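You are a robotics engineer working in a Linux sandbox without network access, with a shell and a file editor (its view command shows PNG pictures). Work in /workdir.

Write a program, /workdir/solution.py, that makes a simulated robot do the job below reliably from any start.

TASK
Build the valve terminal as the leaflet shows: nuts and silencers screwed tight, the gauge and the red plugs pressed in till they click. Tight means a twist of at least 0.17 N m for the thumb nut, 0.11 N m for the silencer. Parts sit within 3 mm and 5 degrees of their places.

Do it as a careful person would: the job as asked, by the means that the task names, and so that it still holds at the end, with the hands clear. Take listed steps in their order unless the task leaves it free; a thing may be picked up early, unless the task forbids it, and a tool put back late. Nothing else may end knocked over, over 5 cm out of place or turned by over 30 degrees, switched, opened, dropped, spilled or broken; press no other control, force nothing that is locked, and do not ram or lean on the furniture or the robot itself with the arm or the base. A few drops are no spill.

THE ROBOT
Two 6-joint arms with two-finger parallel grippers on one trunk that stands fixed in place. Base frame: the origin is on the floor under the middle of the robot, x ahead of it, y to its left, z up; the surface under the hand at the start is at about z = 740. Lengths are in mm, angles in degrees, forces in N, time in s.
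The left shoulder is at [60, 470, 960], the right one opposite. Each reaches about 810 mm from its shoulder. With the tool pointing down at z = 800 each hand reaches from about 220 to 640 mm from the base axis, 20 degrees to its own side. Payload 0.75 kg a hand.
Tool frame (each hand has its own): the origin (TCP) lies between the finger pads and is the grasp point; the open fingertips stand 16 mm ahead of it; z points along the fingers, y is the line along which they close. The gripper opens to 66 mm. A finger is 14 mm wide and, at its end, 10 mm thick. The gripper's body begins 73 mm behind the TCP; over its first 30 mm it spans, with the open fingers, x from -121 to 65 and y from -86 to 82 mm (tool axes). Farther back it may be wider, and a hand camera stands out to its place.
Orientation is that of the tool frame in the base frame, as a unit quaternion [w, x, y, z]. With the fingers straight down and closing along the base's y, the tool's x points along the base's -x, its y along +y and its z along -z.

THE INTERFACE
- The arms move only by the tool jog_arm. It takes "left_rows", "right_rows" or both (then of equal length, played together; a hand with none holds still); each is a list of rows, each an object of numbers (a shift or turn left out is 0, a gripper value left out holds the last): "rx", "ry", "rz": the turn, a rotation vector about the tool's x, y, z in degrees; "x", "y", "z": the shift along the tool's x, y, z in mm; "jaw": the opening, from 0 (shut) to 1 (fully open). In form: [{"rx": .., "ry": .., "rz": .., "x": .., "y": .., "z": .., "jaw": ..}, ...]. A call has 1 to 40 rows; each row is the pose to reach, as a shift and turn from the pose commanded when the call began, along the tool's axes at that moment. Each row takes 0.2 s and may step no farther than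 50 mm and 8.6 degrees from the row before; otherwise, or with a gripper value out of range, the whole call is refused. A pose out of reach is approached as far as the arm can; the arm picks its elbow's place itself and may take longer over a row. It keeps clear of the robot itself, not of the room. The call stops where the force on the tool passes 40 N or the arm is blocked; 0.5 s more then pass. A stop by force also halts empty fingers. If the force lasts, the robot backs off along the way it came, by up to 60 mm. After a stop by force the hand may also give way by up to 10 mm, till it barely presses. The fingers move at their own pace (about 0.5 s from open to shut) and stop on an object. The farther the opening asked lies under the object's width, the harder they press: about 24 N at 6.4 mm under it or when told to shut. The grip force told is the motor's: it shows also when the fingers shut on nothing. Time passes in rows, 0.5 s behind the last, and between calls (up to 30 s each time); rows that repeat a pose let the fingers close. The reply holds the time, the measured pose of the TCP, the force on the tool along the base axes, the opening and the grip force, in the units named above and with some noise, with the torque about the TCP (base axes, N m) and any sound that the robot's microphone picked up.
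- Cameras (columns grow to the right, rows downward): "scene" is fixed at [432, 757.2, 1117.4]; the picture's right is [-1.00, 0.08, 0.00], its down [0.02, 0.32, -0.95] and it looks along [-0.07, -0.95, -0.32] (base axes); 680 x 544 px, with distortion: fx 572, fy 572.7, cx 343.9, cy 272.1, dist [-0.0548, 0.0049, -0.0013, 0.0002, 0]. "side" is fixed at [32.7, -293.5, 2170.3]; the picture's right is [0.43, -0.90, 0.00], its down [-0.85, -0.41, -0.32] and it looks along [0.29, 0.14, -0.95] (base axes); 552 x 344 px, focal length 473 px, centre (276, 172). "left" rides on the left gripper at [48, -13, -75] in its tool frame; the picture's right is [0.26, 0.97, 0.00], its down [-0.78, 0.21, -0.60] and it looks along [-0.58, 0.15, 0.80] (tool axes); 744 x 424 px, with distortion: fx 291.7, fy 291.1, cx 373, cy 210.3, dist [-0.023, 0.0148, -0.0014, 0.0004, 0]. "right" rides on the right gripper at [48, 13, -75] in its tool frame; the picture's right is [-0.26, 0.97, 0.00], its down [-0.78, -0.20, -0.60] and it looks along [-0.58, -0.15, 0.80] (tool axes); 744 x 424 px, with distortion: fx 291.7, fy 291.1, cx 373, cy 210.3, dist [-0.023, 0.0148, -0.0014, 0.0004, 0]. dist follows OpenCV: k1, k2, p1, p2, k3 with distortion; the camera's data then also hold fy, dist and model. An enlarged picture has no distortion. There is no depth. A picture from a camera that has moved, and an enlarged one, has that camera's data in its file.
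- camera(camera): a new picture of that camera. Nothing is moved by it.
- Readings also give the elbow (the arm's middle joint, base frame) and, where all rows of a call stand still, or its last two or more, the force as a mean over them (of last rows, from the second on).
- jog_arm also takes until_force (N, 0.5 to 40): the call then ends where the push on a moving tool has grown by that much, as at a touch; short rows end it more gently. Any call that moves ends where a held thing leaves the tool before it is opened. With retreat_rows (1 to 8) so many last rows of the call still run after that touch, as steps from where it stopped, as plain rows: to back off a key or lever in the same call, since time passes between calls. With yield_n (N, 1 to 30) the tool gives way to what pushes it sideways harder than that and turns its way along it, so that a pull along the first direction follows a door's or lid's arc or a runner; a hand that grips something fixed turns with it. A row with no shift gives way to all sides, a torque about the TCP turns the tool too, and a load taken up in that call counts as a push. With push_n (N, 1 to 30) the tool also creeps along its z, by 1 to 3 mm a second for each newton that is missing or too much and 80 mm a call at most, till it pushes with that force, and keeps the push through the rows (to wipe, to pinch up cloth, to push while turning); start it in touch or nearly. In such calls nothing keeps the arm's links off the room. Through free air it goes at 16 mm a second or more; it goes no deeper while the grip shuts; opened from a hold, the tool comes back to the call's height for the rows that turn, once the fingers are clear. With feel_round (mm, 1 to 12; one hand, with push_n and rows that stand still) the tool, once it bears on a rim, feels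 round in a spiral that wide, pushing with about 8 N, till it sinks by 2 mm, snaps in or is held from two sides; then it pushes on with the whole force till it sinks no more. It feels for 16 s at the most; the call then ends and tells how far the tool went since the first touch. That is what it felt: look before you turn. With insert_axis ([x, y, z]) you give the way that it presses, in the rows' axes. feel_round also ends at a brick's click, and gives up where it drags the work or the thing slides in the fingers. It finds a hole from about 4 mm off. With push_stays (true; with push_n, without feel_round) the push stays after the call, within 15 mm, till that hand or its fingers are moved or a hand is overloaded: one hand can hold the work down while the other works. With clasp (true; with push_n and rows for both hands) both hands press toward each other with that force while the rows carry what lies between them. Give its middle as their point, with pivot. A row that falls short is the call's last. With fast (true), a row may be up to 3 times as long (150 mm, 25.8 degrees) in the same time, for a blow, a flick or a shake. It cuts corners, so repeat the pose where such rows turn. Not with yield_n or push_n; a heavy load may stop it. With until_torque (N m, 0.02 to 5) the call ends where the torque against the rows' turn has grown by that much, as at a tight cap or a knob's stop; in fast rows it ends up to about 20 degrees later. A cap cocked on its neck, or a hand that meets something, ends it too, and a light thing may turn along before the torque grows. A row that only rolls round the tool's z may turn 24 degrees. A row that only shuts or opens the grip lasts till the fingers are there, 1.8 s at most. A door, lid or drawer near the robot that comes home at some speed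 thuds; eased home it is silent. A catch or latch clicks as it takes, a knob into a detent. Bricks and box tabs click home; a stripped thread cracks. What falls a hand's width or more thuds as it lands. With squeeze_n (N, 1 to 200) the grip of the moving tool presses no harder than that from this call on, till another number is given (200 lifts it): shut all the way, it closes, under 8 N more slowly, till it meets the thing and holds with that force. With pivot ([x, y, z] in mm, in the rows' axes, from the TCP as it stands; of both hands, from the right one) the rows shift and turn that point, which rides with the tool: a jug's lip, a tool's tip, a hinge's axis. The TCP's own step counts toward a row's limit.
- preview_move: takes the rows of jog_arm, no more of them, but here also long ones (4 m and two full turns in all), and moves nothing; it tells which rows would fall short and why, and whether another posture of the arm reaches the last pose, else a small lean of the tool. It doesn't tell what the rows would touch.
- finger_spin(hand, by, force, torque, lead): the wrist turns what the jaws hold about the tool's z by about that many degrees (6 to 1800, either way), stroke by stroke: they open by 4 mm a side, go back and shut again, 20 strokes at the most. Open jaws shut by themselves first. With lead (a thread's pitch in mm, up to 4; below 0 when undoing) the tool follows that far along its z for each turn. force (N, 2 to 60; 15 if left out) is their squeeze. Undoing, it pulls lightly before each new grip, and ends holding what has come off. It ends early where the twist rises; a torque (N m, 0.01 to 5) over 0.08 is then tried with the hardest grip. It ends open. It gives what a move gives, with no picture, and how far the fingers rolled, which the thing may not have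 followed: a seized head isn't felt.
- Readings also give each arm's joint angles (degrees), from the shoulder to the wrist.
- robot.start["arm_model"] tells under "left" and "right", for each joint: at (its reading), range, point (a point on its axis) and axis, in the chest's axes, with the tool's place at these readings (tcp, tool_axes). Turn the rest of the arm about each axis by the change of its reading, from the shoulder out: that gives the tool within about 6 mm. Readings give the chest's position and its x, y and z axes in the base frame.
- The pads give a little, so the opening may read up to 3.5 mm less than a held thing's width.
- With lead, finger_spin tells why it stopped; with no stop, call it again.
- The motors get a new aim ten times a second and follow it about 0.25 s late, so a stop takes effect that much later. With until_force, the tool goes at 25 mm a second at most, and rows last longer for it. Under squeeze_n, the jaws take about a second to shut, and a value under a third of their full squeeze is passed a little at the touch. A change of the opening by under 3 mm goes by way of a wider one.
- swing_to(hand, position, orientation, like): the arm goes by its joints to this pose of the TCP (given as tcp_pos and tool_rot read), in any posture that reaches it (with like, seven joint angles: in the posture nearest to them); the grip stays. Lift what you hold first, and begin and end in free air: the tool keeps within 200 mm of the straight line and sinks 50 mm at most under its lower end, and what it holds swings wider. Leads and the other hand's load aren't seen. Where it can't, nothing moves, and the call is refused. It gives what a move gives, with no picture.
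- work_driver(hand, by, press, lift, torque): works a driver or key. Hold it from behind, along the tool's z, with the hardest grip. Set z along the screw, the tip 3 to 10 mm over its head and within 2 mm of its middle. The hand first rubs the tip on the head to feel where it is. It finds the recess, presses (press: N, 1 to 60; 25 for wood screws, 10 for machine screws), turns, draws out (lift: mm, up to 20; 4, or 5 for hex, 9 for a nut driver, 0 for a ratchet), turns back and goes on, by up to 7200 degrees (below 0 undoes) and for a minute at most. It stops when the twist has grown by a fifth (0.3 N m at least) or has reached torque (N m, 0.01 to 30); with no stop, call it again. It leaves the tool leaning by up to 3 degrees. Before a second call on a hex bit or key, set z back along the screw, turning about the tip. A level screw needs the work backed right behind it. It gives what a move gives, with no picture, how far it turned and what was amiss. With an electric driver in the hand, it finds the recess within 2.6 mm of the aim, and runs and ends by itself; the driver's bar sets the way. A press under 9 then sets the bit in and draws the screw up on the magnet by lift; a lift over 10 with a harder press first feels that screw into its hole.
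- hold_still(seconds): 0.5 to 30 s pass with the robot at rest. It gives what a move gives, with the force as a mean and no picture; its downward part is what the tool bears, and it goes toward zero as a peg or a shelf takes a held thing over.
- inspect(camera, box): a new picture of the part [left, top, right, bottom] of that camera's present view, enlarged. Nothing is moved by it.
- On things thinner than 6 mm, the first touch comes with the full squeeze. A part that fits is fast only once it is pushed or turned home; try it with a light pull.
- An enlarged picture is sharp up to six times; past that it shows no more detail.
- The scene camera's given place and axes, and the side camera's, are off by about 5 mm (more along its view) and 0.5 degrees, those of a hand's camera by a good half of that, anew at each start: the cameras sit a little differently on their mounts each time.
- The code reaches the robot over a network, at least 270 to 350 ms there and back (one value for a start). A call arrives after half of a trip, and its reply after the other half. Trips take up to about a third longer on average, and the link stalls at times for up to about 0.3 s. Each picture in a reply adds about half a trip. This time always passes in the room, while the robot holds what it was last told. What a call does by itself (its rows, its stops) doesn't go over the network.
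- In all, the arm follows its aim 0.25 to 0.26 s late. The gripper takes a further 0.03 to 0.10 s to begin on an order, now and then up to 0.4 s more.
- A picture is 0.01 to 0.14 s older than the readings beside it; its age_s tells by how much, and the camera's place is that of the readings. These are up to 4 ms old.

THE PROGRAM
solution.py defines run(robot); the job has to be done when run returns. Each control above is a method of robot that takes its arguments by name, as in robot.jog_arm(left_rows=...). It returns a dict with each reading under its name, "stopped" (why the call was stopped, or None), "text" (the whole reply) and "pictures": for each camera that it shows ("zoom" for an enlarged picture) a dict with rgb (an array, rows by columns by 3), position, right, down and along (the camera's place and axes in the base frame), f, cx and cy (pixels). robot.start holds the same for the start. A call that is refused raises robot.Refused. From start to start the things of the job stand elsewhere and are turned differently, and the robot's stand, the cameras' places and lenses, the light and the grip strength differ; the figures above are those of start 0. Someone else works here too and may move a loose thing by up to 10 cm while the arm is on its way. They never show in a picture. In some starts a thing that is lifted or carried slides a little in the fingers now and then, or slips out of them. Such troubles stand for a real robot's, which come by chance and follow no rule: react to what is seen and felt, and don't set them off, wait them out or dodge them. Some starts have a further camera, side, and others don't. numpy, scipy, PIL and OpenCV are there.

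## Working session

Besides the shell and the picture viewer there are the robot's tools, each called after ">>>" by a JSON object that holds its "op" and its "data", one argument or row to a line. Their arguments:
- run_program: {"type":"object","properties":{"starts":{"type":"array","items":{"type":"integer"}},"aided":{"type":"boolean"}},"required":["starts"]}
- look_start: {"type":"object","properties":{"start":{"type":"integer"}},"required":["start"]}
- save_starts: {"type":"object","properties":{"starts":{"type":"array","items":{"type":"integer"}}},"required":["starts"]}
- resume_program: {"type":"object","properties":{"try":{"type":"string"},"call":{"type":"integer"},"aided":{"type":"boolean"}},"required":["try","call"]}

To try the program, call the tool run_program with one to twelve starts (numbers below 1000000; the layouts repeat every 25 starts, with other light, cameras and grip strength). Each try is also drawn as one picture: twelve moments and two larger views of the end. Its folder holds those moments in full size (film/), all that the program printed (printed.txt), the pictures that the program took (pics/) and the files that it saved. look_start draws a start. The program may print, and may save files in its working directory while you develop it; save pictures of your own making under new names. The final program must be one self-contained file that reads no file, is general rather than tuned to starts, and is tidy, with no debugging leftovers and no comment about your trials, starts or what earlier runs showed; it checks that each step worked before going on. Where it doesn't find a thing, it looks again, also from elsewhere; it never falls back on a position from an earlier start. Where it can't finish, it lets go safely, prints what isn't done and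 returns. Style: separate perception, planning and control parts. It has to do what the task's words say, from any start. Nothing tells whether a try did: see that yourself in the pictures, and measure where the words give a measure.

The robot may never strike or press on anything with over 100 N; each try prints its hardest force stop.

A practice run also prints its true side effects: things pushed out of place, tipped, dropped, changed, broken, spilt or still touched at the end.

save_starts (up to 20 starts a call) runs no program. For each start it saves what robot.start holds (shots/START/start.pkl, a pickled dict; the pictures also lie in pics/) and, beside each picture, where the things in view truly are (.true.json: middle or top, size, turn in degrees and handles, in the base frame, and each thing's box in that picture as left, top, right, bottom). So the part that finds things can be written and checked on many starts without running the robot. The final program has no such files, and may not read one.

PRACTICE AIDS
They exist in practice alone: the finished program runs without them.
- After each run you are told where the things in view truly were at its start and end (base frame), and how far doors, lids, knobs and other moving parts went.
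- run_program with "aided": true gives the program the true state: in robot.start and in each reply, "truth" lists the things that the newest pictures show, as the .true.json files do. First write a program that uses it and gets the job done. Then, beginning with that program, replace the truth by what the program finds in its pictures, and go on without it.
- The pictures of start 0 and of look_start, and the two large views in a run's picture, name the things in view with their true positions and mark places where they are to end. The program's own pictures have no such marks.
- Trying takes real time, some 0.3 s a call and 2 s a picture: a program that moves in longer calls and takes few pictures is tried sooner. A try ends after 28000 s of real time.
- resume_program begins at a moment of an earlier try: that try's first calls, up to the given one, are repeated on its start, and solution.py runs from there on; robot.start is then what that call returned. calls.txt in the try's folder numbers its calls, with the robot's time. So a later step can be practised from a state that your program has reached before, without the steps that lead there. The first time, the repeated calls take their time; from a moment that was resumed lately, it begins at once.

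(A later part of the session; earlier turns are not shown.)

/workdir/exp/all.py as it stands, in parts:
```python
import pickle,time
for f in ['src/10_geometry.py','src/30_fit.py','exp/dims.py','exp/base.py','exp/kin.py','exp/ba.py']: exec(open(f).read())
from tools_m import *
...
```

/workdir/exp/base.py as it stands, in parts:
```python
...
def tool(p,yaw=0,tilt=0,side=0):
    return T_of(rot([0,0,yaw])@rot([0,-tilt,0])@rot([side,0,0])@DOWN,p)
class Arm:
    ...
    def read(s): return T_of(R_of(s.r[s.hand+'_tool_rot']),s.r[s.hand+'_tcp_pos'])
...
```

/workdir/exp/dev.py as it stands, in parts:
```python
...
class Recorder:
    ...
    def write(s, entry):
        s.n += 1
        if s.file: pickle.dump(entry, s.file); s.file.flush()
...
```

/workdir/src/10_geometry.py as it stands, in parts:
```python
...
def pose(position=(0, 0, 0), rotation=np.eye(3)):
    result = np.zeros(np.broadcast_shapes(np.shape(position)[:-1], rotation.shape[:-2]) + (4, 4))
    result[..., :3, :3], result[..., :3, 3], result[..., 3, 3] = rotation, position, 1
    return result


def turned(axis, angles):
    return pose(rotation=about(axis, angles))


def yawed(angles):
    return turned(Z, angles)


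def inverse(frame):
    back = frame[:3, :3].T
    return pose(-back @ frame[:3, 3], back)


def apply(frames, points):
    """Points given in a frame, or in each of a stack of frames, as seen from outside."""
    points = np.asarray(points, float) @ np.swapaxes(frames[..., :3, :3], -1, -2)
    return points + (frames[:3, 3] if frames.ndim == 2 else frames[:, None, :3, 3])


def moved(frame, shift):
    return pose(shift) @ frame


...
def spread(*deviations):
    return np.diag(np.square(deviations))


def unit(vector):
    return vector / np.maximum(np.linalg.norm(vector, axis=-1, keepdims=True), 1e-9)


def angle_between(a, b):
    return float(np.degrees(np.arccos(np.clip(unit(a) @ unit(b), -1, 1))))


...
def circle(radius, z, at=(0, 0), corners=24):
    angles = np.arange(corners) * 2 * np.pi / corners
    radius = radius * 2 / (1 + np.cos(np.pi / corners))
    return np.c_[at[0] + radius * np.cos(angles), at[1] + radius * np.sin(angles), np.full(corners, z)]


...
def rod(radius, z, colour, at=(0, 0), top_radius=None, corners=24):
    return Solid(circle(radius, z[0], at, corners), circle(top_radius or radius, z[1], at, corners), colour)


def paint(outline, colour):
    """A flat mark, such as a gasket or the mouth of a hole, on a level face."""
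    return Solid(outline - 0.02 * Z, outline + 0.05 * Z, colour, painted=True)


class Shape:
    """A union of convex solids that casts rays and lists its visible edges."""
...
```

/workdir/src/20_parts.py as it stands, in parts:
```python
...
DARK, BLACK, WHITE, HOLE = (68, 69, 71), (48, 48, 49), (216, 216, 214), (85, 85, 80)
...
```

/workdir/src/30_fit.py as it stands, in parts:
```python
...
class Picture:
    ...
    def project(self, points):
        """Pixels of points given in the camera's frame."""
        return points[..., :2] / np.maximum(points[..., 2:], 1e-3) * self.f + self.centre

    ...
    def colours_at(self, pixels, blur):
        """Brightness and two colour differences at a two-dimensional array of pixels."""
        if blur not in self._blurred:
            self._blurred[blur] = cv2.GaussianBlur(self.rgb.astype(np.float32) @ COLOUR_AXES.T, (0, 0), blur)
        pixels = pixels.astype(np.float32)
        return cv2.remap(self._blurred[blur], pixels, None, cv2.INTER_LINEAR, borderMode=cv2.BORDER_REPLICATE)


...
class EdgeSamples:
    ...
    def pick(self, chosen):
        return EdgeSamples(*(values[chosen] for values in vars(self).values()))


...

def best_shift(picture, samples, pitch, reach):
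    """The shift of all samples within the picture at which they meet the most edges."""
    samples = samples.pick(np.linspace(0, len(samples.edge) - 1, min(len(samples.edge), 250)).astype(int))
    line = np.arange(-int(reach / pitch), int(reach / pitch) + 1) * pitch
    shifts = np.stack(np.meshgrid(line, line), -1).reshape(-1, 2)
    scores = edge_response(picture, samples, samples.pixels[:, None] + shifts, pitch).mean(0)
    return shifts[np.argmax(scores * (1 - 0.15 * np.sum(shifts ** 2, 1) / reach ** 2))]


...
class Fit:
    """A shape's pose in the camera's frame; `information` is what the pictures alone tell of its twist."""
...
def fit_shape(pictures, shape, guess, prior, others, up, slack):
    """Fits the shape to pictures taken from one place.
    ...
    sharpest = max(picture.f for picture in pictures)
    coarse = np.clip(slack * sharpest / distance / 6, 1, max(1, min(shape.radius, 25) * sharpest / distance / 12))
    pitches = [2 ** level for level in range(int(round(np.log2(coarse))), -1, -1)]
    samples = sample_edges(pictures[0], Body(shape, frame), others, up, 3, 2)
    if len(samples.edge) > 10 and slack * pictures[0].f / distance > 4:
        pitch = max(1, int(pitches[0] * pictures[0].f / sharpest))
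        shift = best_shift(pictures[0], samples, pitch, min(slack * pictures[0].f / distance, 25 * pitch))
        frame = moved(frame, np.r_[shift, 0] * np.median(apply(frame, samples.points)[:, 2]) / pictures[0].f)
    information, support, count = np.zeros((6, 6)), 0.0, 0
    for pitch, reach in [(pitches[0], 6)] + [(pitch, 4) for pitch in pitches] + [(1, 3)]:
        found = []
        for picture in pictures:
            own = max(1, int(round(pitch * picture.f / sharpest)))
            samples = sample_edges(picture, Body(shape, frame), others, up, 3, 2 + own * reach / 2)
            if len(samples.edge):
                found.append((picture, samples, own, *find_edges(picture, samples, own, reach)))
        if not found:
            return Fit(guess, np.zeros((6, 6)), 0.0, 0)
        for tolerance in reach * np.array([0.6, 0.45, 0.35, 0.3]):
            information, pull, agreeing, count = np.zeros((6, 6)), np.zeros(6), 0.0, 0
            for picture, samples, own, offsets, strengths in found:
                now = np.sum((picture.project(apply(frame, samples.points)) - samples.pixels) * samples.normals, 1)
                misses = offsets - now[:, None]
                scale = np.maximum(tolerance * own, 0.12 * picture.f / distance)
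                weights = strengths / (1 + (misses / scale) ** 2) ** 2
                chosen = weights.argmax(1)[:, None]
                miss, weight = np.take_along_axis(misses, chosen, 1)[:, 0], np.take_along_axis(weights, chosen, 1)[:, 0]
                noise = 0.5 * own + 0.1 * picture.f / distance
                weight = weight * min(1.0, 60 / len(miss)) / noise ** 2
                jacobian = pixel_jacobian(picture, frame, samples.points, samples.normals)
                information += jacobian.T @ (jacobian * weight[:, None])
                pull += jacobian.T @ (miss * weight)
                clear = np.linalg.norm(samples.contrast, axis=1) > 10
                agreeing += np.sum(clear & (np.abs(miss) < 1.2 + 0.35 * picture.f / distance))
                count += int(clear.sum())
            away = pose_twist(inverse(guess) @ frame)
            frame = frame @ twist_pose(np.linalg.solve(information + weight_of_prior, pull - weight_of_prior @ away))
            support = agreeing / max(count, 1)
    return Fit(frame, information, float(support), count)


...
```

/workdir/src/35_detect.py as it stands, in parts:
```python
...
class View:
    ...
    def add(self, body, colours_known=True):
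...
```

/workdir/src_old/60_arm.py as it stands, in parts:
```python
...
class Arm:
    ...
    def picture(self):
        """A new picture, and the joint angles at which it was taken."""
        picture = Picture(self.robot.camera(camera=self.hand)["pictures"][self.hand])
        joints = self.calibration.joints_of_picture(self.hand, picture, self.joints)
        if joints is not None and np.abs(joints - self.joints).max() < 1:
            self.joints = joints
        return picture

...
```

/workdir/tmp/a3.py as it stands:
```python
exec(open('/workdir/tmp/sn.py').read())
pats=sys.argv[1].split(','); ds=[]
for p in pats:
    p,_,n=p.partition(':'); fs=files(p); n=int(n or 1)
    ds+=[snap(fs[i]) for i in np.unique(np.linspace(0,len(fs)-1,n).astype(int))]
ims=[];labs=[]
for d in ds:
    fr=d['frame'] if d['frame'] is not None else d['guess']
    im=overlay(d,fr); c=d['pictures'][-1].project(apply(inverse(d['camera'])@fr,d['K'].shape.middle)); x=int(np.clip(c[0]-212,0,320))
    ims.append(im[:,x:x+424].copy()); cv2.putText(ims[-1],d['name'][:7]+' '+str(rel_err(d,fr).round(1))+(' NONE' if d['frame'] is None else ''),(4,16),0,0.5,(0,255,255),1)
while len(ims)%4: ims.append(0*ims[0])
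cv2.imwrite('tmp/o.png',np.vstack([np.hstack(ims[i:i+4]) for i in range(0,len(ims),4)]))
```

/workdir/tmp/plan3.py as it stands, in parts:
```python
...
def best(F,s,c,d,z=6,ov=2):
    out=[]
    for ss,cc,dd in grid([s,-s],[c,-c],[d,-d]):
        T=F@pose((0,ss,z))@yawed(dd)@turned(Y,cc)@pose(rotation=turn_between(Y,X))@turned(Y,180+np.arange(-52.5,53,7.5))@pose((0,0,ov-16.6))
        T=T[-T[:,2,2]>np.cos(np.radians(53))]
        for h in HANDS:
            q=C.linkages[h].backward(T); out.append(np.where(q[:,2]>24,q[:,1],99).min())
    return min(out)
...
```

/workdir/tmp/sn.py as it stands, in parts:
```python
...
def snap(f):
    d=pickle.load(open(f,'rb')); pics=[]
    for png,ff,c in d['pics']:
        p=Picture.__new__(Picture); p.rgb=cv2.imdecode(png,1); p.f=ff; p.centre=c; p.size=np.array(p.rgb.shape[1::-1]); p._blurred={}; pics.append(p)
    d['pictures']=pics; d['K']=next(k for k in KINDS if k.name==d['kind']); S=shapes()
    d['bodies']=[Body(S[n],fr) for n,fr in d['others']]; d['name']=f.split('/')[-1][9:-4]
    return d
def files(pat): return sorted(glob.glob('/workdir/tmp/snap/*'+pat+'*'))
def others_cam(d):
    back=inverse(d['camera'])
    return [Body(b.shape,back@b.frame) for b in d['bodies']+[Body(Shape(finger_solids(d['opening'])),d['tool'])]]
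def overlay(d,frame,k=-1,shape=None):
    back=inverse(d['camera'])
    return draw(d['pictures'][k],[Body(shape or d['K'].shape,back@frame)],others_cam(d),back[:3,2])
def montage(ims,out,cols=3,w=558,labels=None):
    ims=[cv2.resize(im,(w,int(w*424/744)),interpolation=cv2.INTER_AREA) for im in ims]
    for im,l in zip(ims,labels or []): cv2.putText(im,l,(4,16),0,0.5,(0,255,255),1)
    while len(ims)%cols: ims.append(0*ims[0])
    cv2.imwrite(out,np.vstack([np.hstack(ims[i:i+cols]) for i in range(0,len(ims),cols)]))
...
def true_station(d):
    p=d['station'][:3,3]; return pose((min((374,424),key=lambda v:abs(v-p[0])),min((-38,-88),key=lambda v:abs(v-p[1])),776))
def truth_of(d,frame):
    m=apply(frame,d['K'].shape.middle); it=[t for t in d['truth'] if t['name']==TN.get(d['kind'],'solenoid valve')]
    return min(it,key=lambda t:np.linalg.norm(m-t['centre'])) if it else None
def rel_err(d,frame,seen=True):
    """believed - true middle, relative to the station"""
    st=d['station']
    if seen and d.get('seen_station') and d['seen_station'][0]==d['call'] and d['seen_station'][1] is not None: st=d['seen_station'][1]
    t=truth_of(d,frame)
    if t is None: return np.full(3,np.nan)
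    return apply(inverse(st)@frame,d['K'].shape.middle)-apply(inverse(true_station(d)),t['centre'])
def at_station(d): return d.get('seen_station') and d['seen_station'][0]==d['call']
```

View /workdir/tmp/o.png

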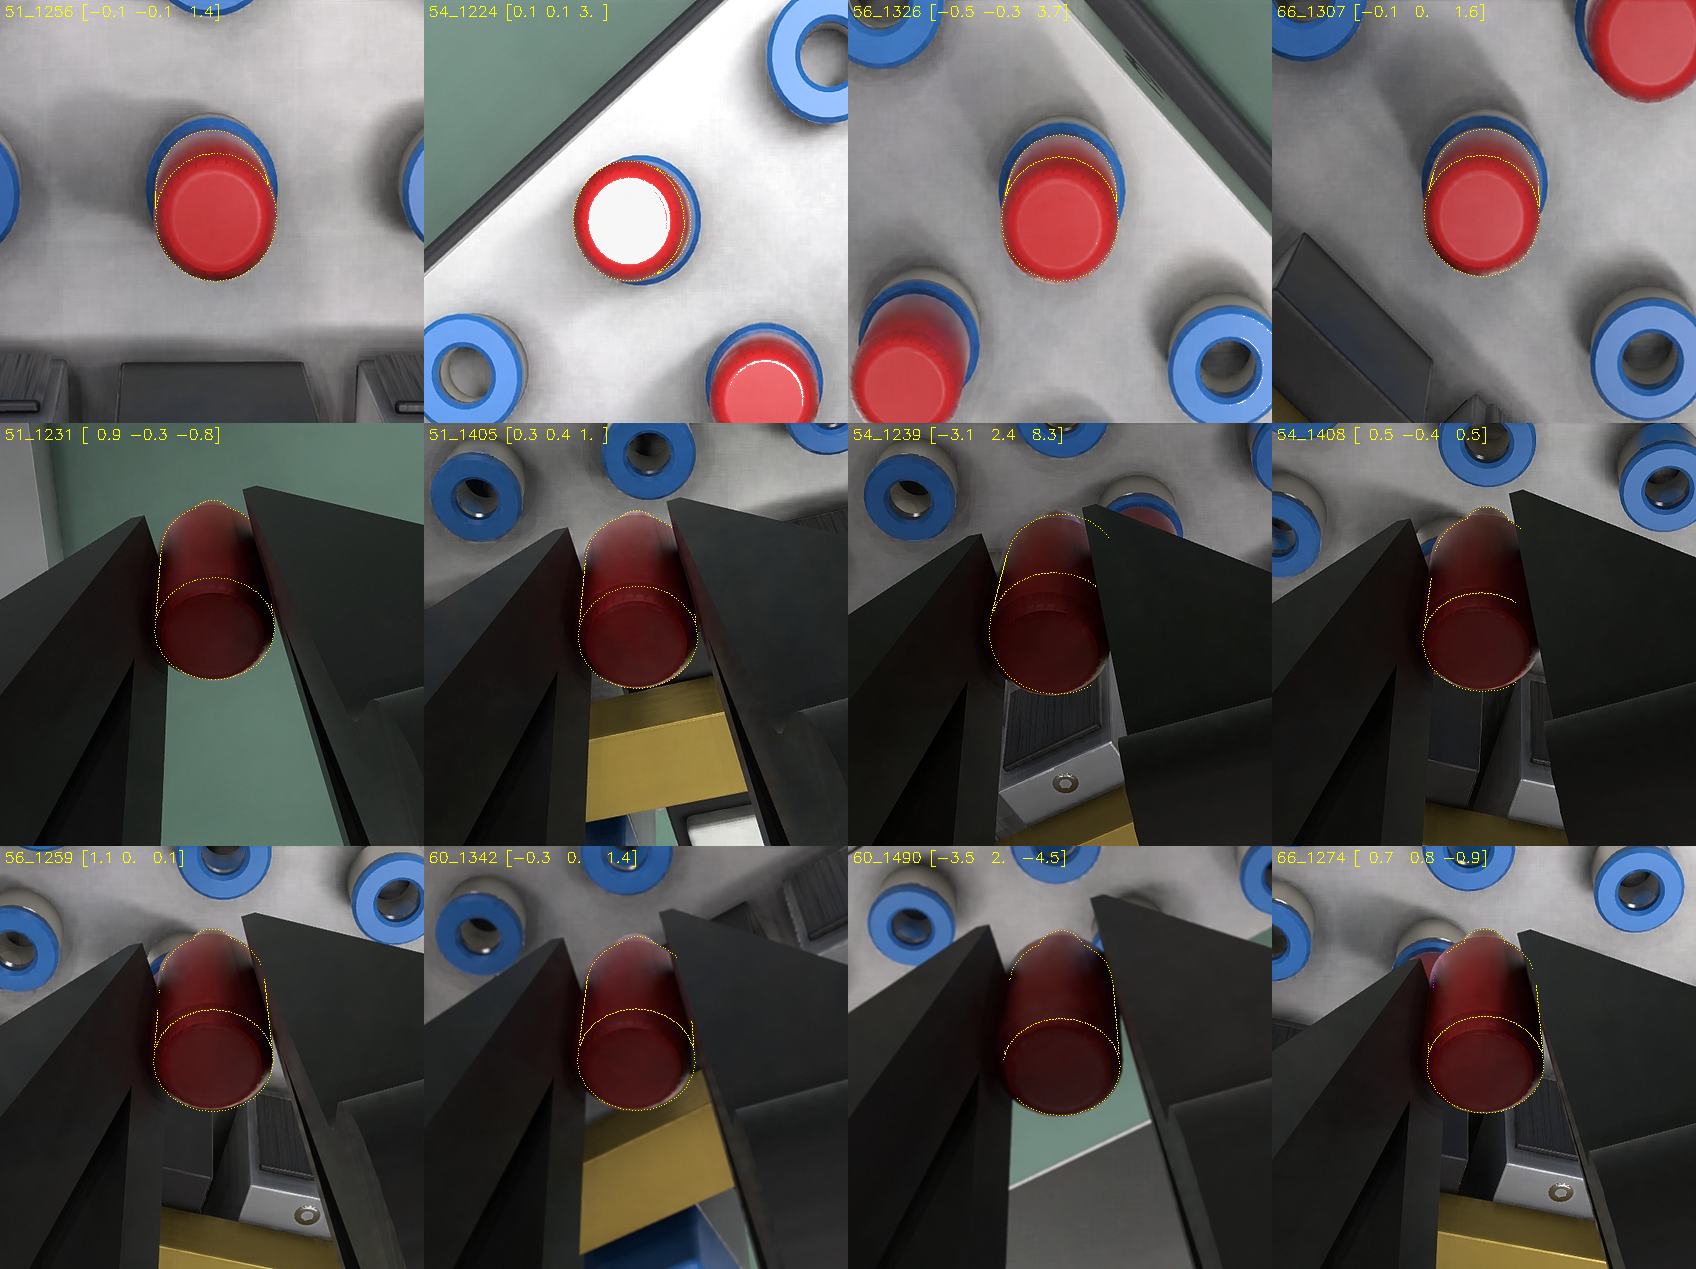

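```bash
cd /workdir; cat > tmp/a4.py <<'EOF'
exec(open('/workdir/tmp/sn.py').read())
def keep_depth(d,fr,z):
    m=apply(fr,d['K'].shape.middle); ray=m-d['camera'][:3,3]; tool=d['tool']
    return moved(fr,ray*(z-apply(inverse(tool),m)[2])/(ray@tool[:3,2]))
for kind in sys.argv[1:]:
    R=[]
    for f in files('_'+kind):
        d=snap(f)
        if d['tag']=='loose': n=0; first=None
        if d['tag']=='held' and d['raw'] is not None:
            n+=1
            if n==1: z0=apply(inverse(d['tool'])@d['guess'],d['K'].shape.middle)[2]; first=True
            if at_station(d) and first:
                first=False
                e=rel_err(d,d['raw']); e0=rel_err(d,keep_depth(d,d['raw'],z0)); t=truth_of(d,d['raw'])
                R.append(np.r_[e,e0])
                if kind not in ('valve','block'): print(d['name'][:7],kind,e.round(1),e0.round(1),'tilt %.1f %d'%(angle_between(d['raw'][:3,2],Z),t['tilt']))
    R=np.array(R); print(kind,len(R),'mean',R.mean(0),'sd',R.std(0))
EOF
OMP_NUM_THREADS=1 ./py tmp/a4.py plug nut silencer gauge valve block | sed 's/  */ /g'
```

```text
51_1235 plug [-0.9 0.4 2.5] [0.3 0.4 0.2] tilt 3.8 1
51_1310 plug [ 2.5 1.5 -3.2] [ 1. 0.5 -0.4] tilt 0.3 4
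51_1356 plug [0.6 0.2 0. ] [0. 0.1 1.1] tilt 0.3 0
51_1409 plug [0.2 0.5 0. ] [-0.4 0.5 1.1] tilt 0.4 1
54_1085 plug [-1.5 1.3 4.5] [ 1. 0.5 -1.1] tilt 0.7 4
54_1133 plug [-0.5 -0.1 2.1] [-0.9 -0.1 2.8] tilt 0.6 1
54_1198 plug [ 0.4 0.5 -0.3] [ 0.8 0.6 -1.1] tilt 0.4 0
54_1359 plug [ 3.2 0.1 -4. ] [ 0.9 -0.4 -0.6] tilt 0.8 4
54_1408 plug [ 0.5 -0.4 0.5] [ 0.2 -0.4 0.9] tilt 0.6 0
56_1105 plug [ 3.2 0.3 -3. ] [ 1.5 -0.2 -0.9] tilt 1.6 1
56_1147 plug [ 0.4 -0.3 0.5] [ 0.1 -0.3 1.2] tilt 0.2 1
56_1213 plug [ 1.5 0.6 -1.7] [ 1.6 0.6 -1.9] tilt 0.2 1
56_1259 plug [1.1 0. 0.1] [ 0.7 -0.1 1.1] tilt 1.3 1
56_1304 plug [ 0.2 -0.5 1. ] [-0.2 -0.6 2. ] tilt 0.9 0
56_1349 plug [ 0.6 0.1 -0. ] [ 0.4 -0. 0.4] tilt 1.2 1
60_1253 plug [ 3. -0.2 -4.5] [ 1.2 -0.2 -1.3] tilt 2.5 0
60_1300 plug [ 0.2 -0. 1.3] [ 0.3 -0.2 1.7] tilt 0.6 3
60_1345 plug [-0.3 0.7 2. ] [-0.5 0.9 2.6] tilt 1.3 2
60_1392 plug [-3.1 2. -5.3] [ 0. -0.3 2.1] tilt 5.1 2
66_1193 plug [ 2.5 -0.1 -1.6] [ 2.4 -0.1 -1.4] tilt 1.2 1
66_1274 plug [ 0.7 0.8 -0.9] [ 0.9 0.9 -1.2] tilt 0.3 1
plug 21 mean [ 0.69 0.36 -0.49 0.54 0.1 0.35] sd [1.56 0.62 2.42 0.76 0.43 1.41]
50_0499 nut [0.5 0.2 0.5] [-0. -0.1 1.5] tilt 0.2 3
50_0541 nut [ 1.3 1.4 -1.5] [ 1. 1.2 -0.9] tilt 0.8 2
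51_0678 nut [-1.4 1.7 3.5] [-2. 2.3 4.8] tilt 1.5 2
51_0732 nut [ 0.4 0.6 -0.2] [0.2 0.2 0.7] tilt 0.8 2
54_0482 nut [ 0.9 -1.3 0.5] [ 0.7 -0.9 1.3] tilt 0.8 1
54_0524 nut [0.1 0.8 0.7] [0.1 0.8 0.7] tilt 0.6 2
56_0529 nut [ 0.8 -1.4 0.7] [ 0.5 -1.1 1.3] tilt 0.1 2
56_0567 nut [0.7 0.3 0.1] [ 0.1 -0.1 1.4] tilt 1.5 1
60_0683 nut [ 1.6 -2.1 -1.6] [ 1.3 -1.8 -1. ] tilt 0.4 2
60_0728 nut [ 0.8 1.3 -1.1] [ 0.7 1. -0.6] tilt 0.4 3
61_0581 nut [ 0.4 -1. -0. ] [-0.2 -0.4 1.5] tilt 0.5 2
61_0627 nut [ 1.1 0.2 -0.4] [ 1. 0.2 -0.1] tilt 2.2 2
62_0600 nut [ 0.9 -0.2 -0.1] [ 0.6 -0.3 -0.3] tilt 5.4 8
62_0636 nut [ 1.2 1. -0.4] [1. 0.8 0.1] tilt 0.7 2
63_0576 nut [ 1.1 -0.2 0.6] [ 0.5 -0.5 1.8] tilt 0.2 3
63_0670 nut [0. 0.2 1.2] [-0.3 0.4 1.8] tilt 0.1 0
63_0891 nut [ 1.4 3. -2.6] [ 1.3 2.5 -1.8] tilt 0.1 90
65_0516 nut [-0.5 1.4 -0.8] [-0.3 0.9 0.2] tilt 0.5 2
65_0635 nut [ 0.1 2.5 -1.3] [-0.4 0.6 1.9] tilt 2.6 1
66_0510 nut [ 1.4 -1.5 -0.8] [ 1.1 -1.2 -0. ] tilt 0.6 2
66_0553 nut [ 0.2 0.7 -0.1] [0.1 0.5 0.3] tilt 1.3 1
nut 21 mean [ 0.62 0.36 -0.14 0.34 0.23 0.7 ] sd [0.7 1.29 1.21 0.74 1.06 1.38]
51_0943 silencer [-0.3 0.4 1.9] [-0.1 0.3 2.3] tilt 0.6 0
51_1095 silencer [0.3 1.1 0.8] [0.3 1.1 0.7] tilt 0.5 0
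54_0722 silencer [0.3 0.8 2.1] [-0.3 1.2 1. ] tilt 0.2 0
54_0866 silencer [-0.3 0.4 1.8] [-0.4 0.3 1. ] tilt 0.4 0
56_0795 silencer [-0.1 0.9 0.7] [-0.1 0.9 0.6] tilt 0.3 1
56_0970 silencer [0.2 0.7 0.9] [0.4 0.7 0.6] tilt 0.6 1
60_0940 silencer [-0.1 0. 1.4] [ 0.1 -0.1 1.7] tilt 0.8 1
60_1117 silencer [-0.2 0.3 1.2] [-0.1 0.4 1. ] tilt 0.3 0
66_0846 silencer [-0.9 1.1 0.8] [-1.1 1.2 0.4] tilt 0.5 1
66_1062 silencer [ 1.6 1.1 -0.6] [ 2. 1.3 -1.4] tilt 0.2 2
silencer 10 mean [0.06 0.68 1.09 0.07 0.74 0.81] sd [0.62 0.36 0.75 0.76 0.46 0.9 ]
51_1193 gauge [-0. -0. 0.6] [-0. -0. 0.5] tilt 0.2 0
54_0959 gauge [0.5 0.2 0.2] [0.5 0.3 0.1] tilt 0.2 0
54_1024 gauge [ 0.5 -0.2 0.7] [ 0.3 -0.2 1.1] tilt 0.6 0
56_1065 gauge [ 0.1 -0.1 0.2] [ 0.1 0.2 -0.4] tilt 0.1 0
60_1212 gauge [ 1.1 -0.5 0.6] [ 0.9 -0.3 1. ] tilt 0.3 1
66_1152 gauge [0.8 0.2 0.9] [1. 0.1 0.4] tilt 0.3 0
gauge 6 mean [ 0.48 -0.06 0.55 0.46 0.01 0.44] sd [0.36 0.24 0.24 0.37 0.22 0.5 ]
valve 48 mean [-0.21 0.09 -0.25 -0.23 0.13 -0.48] sd [0.33 0.39 0.31 0.45 0.83 0.65]
block 12 mean [ 0.22 -0.02 -0.52 0.2 0.76 -0.43] sd [0.39 0.49 0.4 0.59 1.72 1.74]
```

```bash
cd /workdir; ./nt 025_start63 692 1010 "so far|leaflet|steer|arrive|fit manifold|spin|back|hold" | grep -v -E "match (sil|red|gauge)" | cut -c1-190 | head -70; OMP_NUM_THREADS=1 ./py tmp/a3.py '63_08*nut:6,63_09*seat_nut:2,5[0-6]*seat_nut:4'
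```

```text
[710 1336] stock [('gauge', 540.0, -305.0, 757.0), ('silencer', 652.0, -501.0, 762.0), ('silencer', 342.0, -388.0, 762.0), ('red plug', 495.0, -173.0, 746.0), ('red plug', 495.0, -146.0, 753
[729 1392] match thumb nut [394.54 -2.88 784.83] [0. 0. 1.] 0.0 774.29 0.44 0.44
[729 1392] stock [('gauge', 539.0, -306.0, 757.0), ('silencer', 652.0, -501.0, 762.0), ('silencer', 341.0, -387.0, 762.0), ('red plug', 494.0, -173.0, 746.0), ('red plug', 496.0, -145.0, 753
[732 1415] fit red plug 0.78 392 [-1.54 0.54 0.57 -0.34 0.48 1.09]
[732 1415] truth loose right red plug [-0.32 -1.03 -0.29] yaw 61.09 tilt 0.59 0 [495.0, -143.0, 754.0] -150.0
[732 1415] seen red plug [-1.54 0.54 0.57 -0.34 0.48 1.09] 0.0
[732 1415] pick right 0.41 [0.61 -0.61 25.54 -66.21 -159.85 -4.34] 12 28.0 [495.4 -144.55 765.75] [-0.1 0.08 -0.99]
[744 1432] gripped 11.0 12 [0.12 -0.22 -0.21 -0.21 0.66 -0.04]
[748 1436] fit red plug 0.85 311 [0.61 -0.31 -0.73 0.15 0.59 -0.26]
[748 1436] truth held right red plug [-0.18 -1.54 -0.61] yaw 58.53 tilt 1.21 0 [497.0, -142.0, 814.0] -148.0
[748 1436] held [0.98 -0.36 -0.61 -0.28 -0.53 -0.3]
[751 1442] fit red plug 0.76 309 [0.41 -0.23 -0.35 -0.88 -0.73 0.01]
[751 1442] truth held right red plug [-1.56 -2.26 -1.93] yaw 56.19 tilt 1.3 1 [489.0, -548.0, 815.0] -116.0
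[751 1442] held [-0.03 -0.18 -0.37 -0.11 1.14 0.]
[758 1453] set down -1.97
[762 1460] TROUBLE the thumb nut on the right stud the thumb nut can't be grasped where it lies
[782 1518] stock [('gauge', 539.0, -306.0, 757.0), ('silencer', 652.0, -502.0, 762.0), ('silencer', 341.0, -388.0, 762.0), ('red plug', 495.0, -173.0, 746.0), ('red plug', 488.0, -551.0, 753
[801 1573] match thumb nut [394.44 -0.76 784.83] [0. 0. 1.] 0.0 749.52 0.43 0.42
[801 1573] stock [('gauge', 539.0, -306.0, 757.0), ('silencer', 652.0, -499.0, 762.0), ('silencer', 341.0, -388.0, 762.0), ('red plug', 494.0, -173.0, 746.0), ('red plug', 488.0, -552.0, 753
[805 1595] fit thumb nut 0.89 414 [-3.02 2.5 0.82 -0.07 -0.1 0.31]
[805 1595] truth loose right thumb nut [0.4 -1.24 0.64] yaw -158.69 tilt 0.12 0 [391.0, 3.0, 785.0] 69.0
[805 1595] seen thumb nut [-3.02 2.5 0.82 -0.07 -0.1 0.31] 0.0
[805 1595] pick right 2.69 [-0. 0. 26.9 23.49 178.46 -0.] 24.4 40.4 [391.37 1.78 803.37] [0. -0. -1.]
[817 1610] gripped 23.4 24.4 [-0.41 1.28 -1.5 -0.42 0.26 0.5]
[821 1615] fit thumb nut 0.48 273 [-1.27 -0.2 -0.28 -1.01 -5.16 -0.25]
[821 1615] fit thumb nut 0.59 297 [2.11 -0.47 -3.41 -8. -20.43 0.61]
[821 1615] truth held right thumb nut [0.27 -1.11 0.4] yaw -152.21 tilt 21.66 34 [389.0, 6.0, 870.0] 64.0
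[821 1615] held [-10.22 -1.89 2.84 -2.44 21.8 0.61]
[825 1626] fit thumb nut 0.5 384 [0.32 -0.53 -0.36 0.09 -0.04 0.18]
[825 1626] fit thumb nut 0.51 278 [0.58 -0.69 -4.53 -0.76 -0.78 -3.11]
[825 1626] truth held right thumb nut [-0.91 -2.93 -2.87] yaw -155.87 tilt 0.38 56 [475.0, -592.0, 810.0] 66.0
[825 1626] held [0.47 0.42 0. 0.03 0.01 0.21]
[832 1637] set down -0.89
[839 1647] fit thumb nut 0.61 410 [-0.88 2.56 -1.05 -0.15 0.06 -0.28]
[839 1647] fit thumb nut 0.68 414 [2.49 0.55 -0.5 -8.14 -13.58 -0.3]
[839 1647] truth loose right thumb nut [-0.2 -3.9 -3.93] yaw -153.47 tilt 15.94 52 [472.0, -589.0, 751.0] 64.0
[839 1647] seen thumb nut [2.49 0.55 -0.5 -8.14 -13.58 -0.3] -4.34
[839 1647] pick right 0.27 [-0. 0. 18.6 46.59 173.87 -0.] 24.4 40.4 [469.59 -591.56 760.48] [0.23 -0.14 -0.96]
[850 1663] gripped 25.3 24.4 [0.2 0.21 0.37 0.02 -0.4 -0.02]
[854 1667] fit thumb nut 0.31 306 [-0.91 2.17 -0.21 -1.32 -1.43 -0.16]
[854 1667] fit thumb nut 0.6 381 [8.22 -5.36 -5.22 -15.63 -19.92 3.69]
[854 1667] truth held right thumb nut [2.11 -2.47 -4.68] yaw -143.05 tilt 41.34 56 [469.0, -590.0, 812.0] 64.0
[854 1667] held [-2.02 -1.46 0.01 -3.57 25.06 3.69]
[858 1675] fit thumb nut 0.6 396 [0.42 -1.1 -0.63 -0.44 0.05 -0.14]
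[858 1675] fit thumb nut 0.6 389 [-0.43 -0.92 -3.35 -0.82 -0.07 0.06]
[858 1675] truth held right thumb nut [0.16 -1.98 -6.05] yaw -161.2 tilt 1.03 94 [475.0, -594.0, 817.0] 101.0
[858 1675] held [0.97 0.55 -0.01 -0.3 0.22 -0.29]
[865 1686] set down -2.57
[872 1696] fit thumb nut 0.6 412 [0.24 2.87 0.91 -0.1 -0.01 0.73]
[872 1696] fit thumb nut 0.64 436 [1.55 2.06 2.03 -10.57 -9.55 11.64]
[872 1696] truth loose right thumb nut [-0.17 -3.87 -5.83] yaw -131.76 tilt 0.2 90 [470.0, -588.0, 753.0] 72.0
[872 1696] seen thumb nut [0.24 2.87 0.91 -0.1 -0.01 0.73] -2.04
[872 1696] pick right 0.12 [-0. 0. 18.6 46.59 173.87 -0.] 24.4 40.4 [469.82 -591.9 758.63] [0. 0. -1.]
[884 1713] gripped 25.9 24.4 [-0.1 -0.36 0.85 -0.1 -0.54 0.67]
[888 1717] fit thumb nut 0.61 358 [1.43 -0.2 -0.83 0.31 0.6 0.01]
[888 1717] fit thumb nut 0.65 356 [2.85 -0.71 1.81 -10.33 -14.41 -0.7]
[888 1717] truth held right thumb nut [1.64 -3.82 -4.39] yaw -132.55 tilt 0.33 90 [469.0, -588.0, 812.0] 72.0
[888 1717] held [1.02 -0.69 0.01 -0.03 -0.68 0.01]
[891 1725] fit thumb nut 0.63 357 [0.37 -0.37 -0.76 0.12 0.03 -0.03]
[891 1725] fit thumb nut 0.65 362 [1.45 -0.92 -0.65 -3.92 -6.17 -0.2]
[891 1725] truth held right thumb nut [1.1 0.46 -2.92] yaw -132.49 tilt 0.13 90 [413.0, -180.0, 865.0] 162.0
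[891 1725] held [0.04 0.03 0. 0.09 -0.08 -0.04]
[900 1738] thread 13.78 [-2.92 -2.21 -13.78 -0.96 0.67 0.61]
[901 1750] TEXT jog_arm the right tool went since the first touch: [6.0, 0.4, -5.2] | stopped in row 3 (right hand): it sank and bears again, or is held from two sides; the commanded pose is
[902 1752] felt True [-8.9 -2.54 -9.08 -0.93 -0.16 1.27]
[904 1758] first stroke 150.0 -162 162 0.02
[911 1768] fit thumb nut 0.48 423 [-0.16 0.15 -0.9 -0.68 -1.14 -0.16]
[911 1768] fit thumb nut 0.57 408 [-0.05 -1.05 -5.82 -5.12 -0.94 4.53]
[911 1768] truth seat right thumb nut [-0.39 -182.01 -7.07] yaw -22.55 tilt 5.18 0 [414.0, 2.0, 831.0] -63.0
[911 1768] check the thumb nut on the right stud 5.58 [-0.05 -1.05 -0.24 -5.12 -0.94 4.53]
```

View /workdir/tmp/o.png

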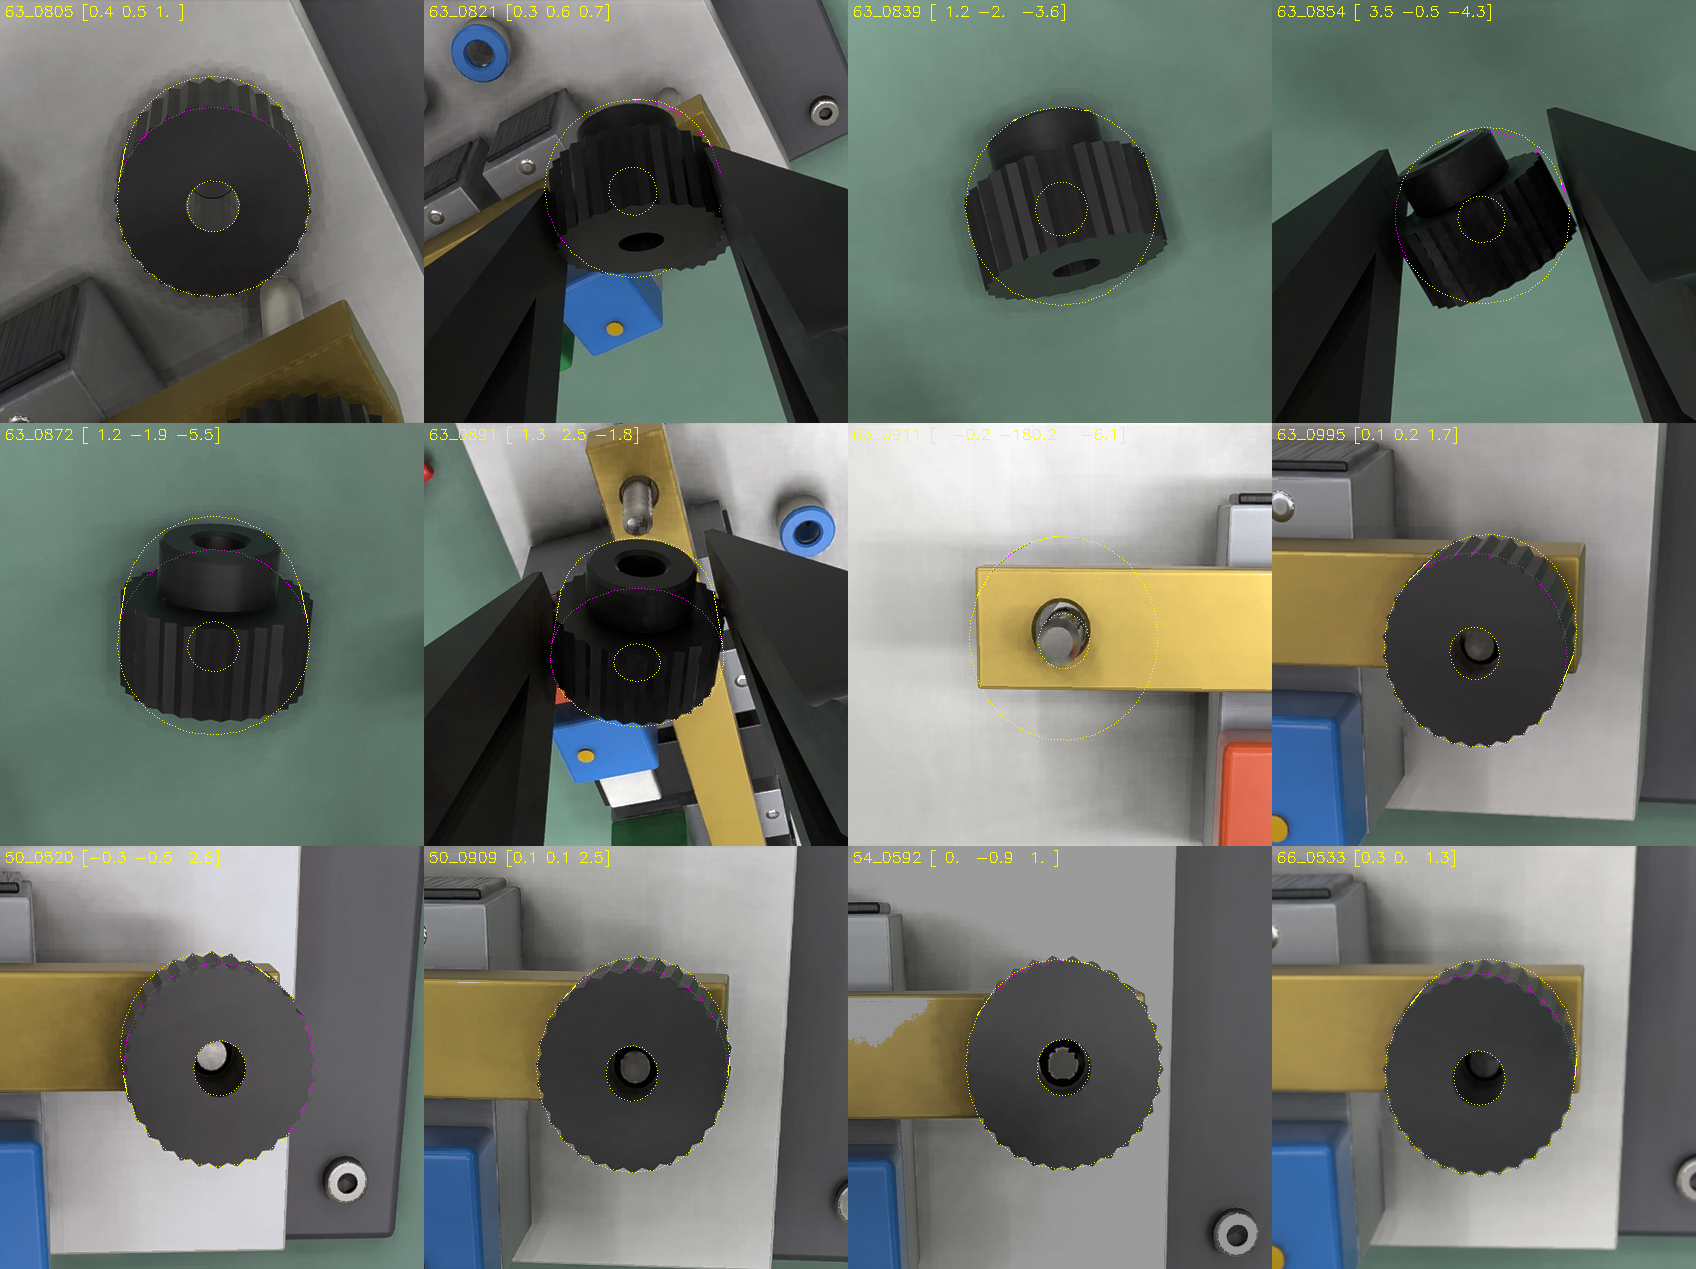

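```bash
cd /workdir; cp -r src src_1; python3 - <<'EOF'
import re
p='src/30_fit.py'; s=open(p).read()
s=s.replace('''def best_shift(''','''def edges_shown(picture, samples, frame):
    """For each sample with a clear contrast: whether the picture shows it there when the shape has that pose."""
    samples = samples.pick(np.linalg.norm(samples.contrast, axis=1) > 10)
    if not len(samples.edge):
        return np.zeros(0, bool)
    seen = apply(frame, samples.points)
    across = samples.normals * (REACH0 + REACH1 * picture.f / seen[:, 2:])
    colours = picture.colours_at(picture.project(seen) + np.array([-across, across]), 0.8)
    change = np.sum((colours[1] - colours[0]) * unit(samples.contrast), axis=1)
    return change > TH0 + TH1 * np.linalg.norm(samples.contrast, axis=1)


REACH0, REACH1, TH0, TH1 = 1.0, 0.4, 5, 0.1


def best_shift(''')
s=s.replace('''    information, support, count = np.zeros((6, 6)), 0.0, 0
    for pitch, reach in''','''    for pitch, reach in''')
s=s.replace('''            information, pull, agreeing, count = np.zeros((6, 6)), np.zeros(6), 0.0, 0
''','''            information, pull = np.zeros((6, 6)), np.zeros(6)
''')
s=s.replace('''                clear = np.linalg.norm(samples.contrast, axis=1) > 10
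                agreeing += np.sum(clear & (np.abs(miss) < 1.2 + 0.35 * picture.f / distance))
                count += int(clear.sum())
''','')
s=s.replace('''            support = agreeing / max(count, 1)
    return Fit(frame, information, float(support), count)''','''    shown = np.concatenate([edges_shown(picture, samples, frame) for picture, samples, *_ in found])
    return Fit(frame, information, shown.sum() / max(len(shown), 1), len(shown))''')
open(p,'w').write(s)
EOF
cat >> tmp/sn.py <<'EOF'
def refit(d,guess,doubt,shape=None,slack=None,axes=None):
    back=inverse(d['camera']); axes=d['axes'] if axes is None else axes
    ip=np.kron(np.eye(2),guess[:3,:3].T@axes)
    fit=fit_shape(d['pictures'][::-1],shape or d['K'].shape,back@guess,ip@spread(*doubt)@ip.T,others_cam(d),back[:3,2],max(slack or d['slack'],2*doubt[0]))
    return d['camera']@fit.frame,fit
EOF
cat > tmp/a5.py <<'EOF'
exec(open('/workdir/tmp/sn.py').read())
# nut dims from the lying nut
from scipy.optimize import minimize
ds=[snap(files(p)[0]) for p in ('63_0839','63_0872','63_0888','63_0891')]
def nut(rn,hn,rh,h): return Shape([rod(rh,(hn,h),BLACK),rod(rn,(0,hn),BLACK),paint(circle(3.3,h,corners=16),(8,8,8))])
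S=nut(7.5,7,12.2,18.2); frs=[]; ims=[]
for d in ds:
    t=truth_of(d,d['frame']); c=np.add(t['centre'],d['station'][:3,3]-true_station(d)[:3,3]); best=None
    for yaw in range(0,360,20):
        R=yawed(yaw)@turned(Y,float(t['tilt'])); g=pose(c)@R@pose(-S.middle)
        fr,fit=refit(d,g,(3,3,2,8,8,8),S,axes=np.eye(3))
        if best is None or fit.support>best[1].support: best=(fr,fit)
    print(d['name'],best[1].support); frs.append(best[0]); ims.append(overlay(d,best[0],-1,S))
montage(ims,'tmp/o.png',2,744)
pickle.dump(frs,open('tmp/nutfr.pkl','wb'))
EOF
OMP_NUM_THREADS=1 ./py tmp/a5.py
```

```text
63_0839_loose_nut 0.9977777777777778
63_0872_loose_nut 1.0
63_0888_held_nut 0.9630872483221476
63_0891_held_nut 0.9228187919463087
```

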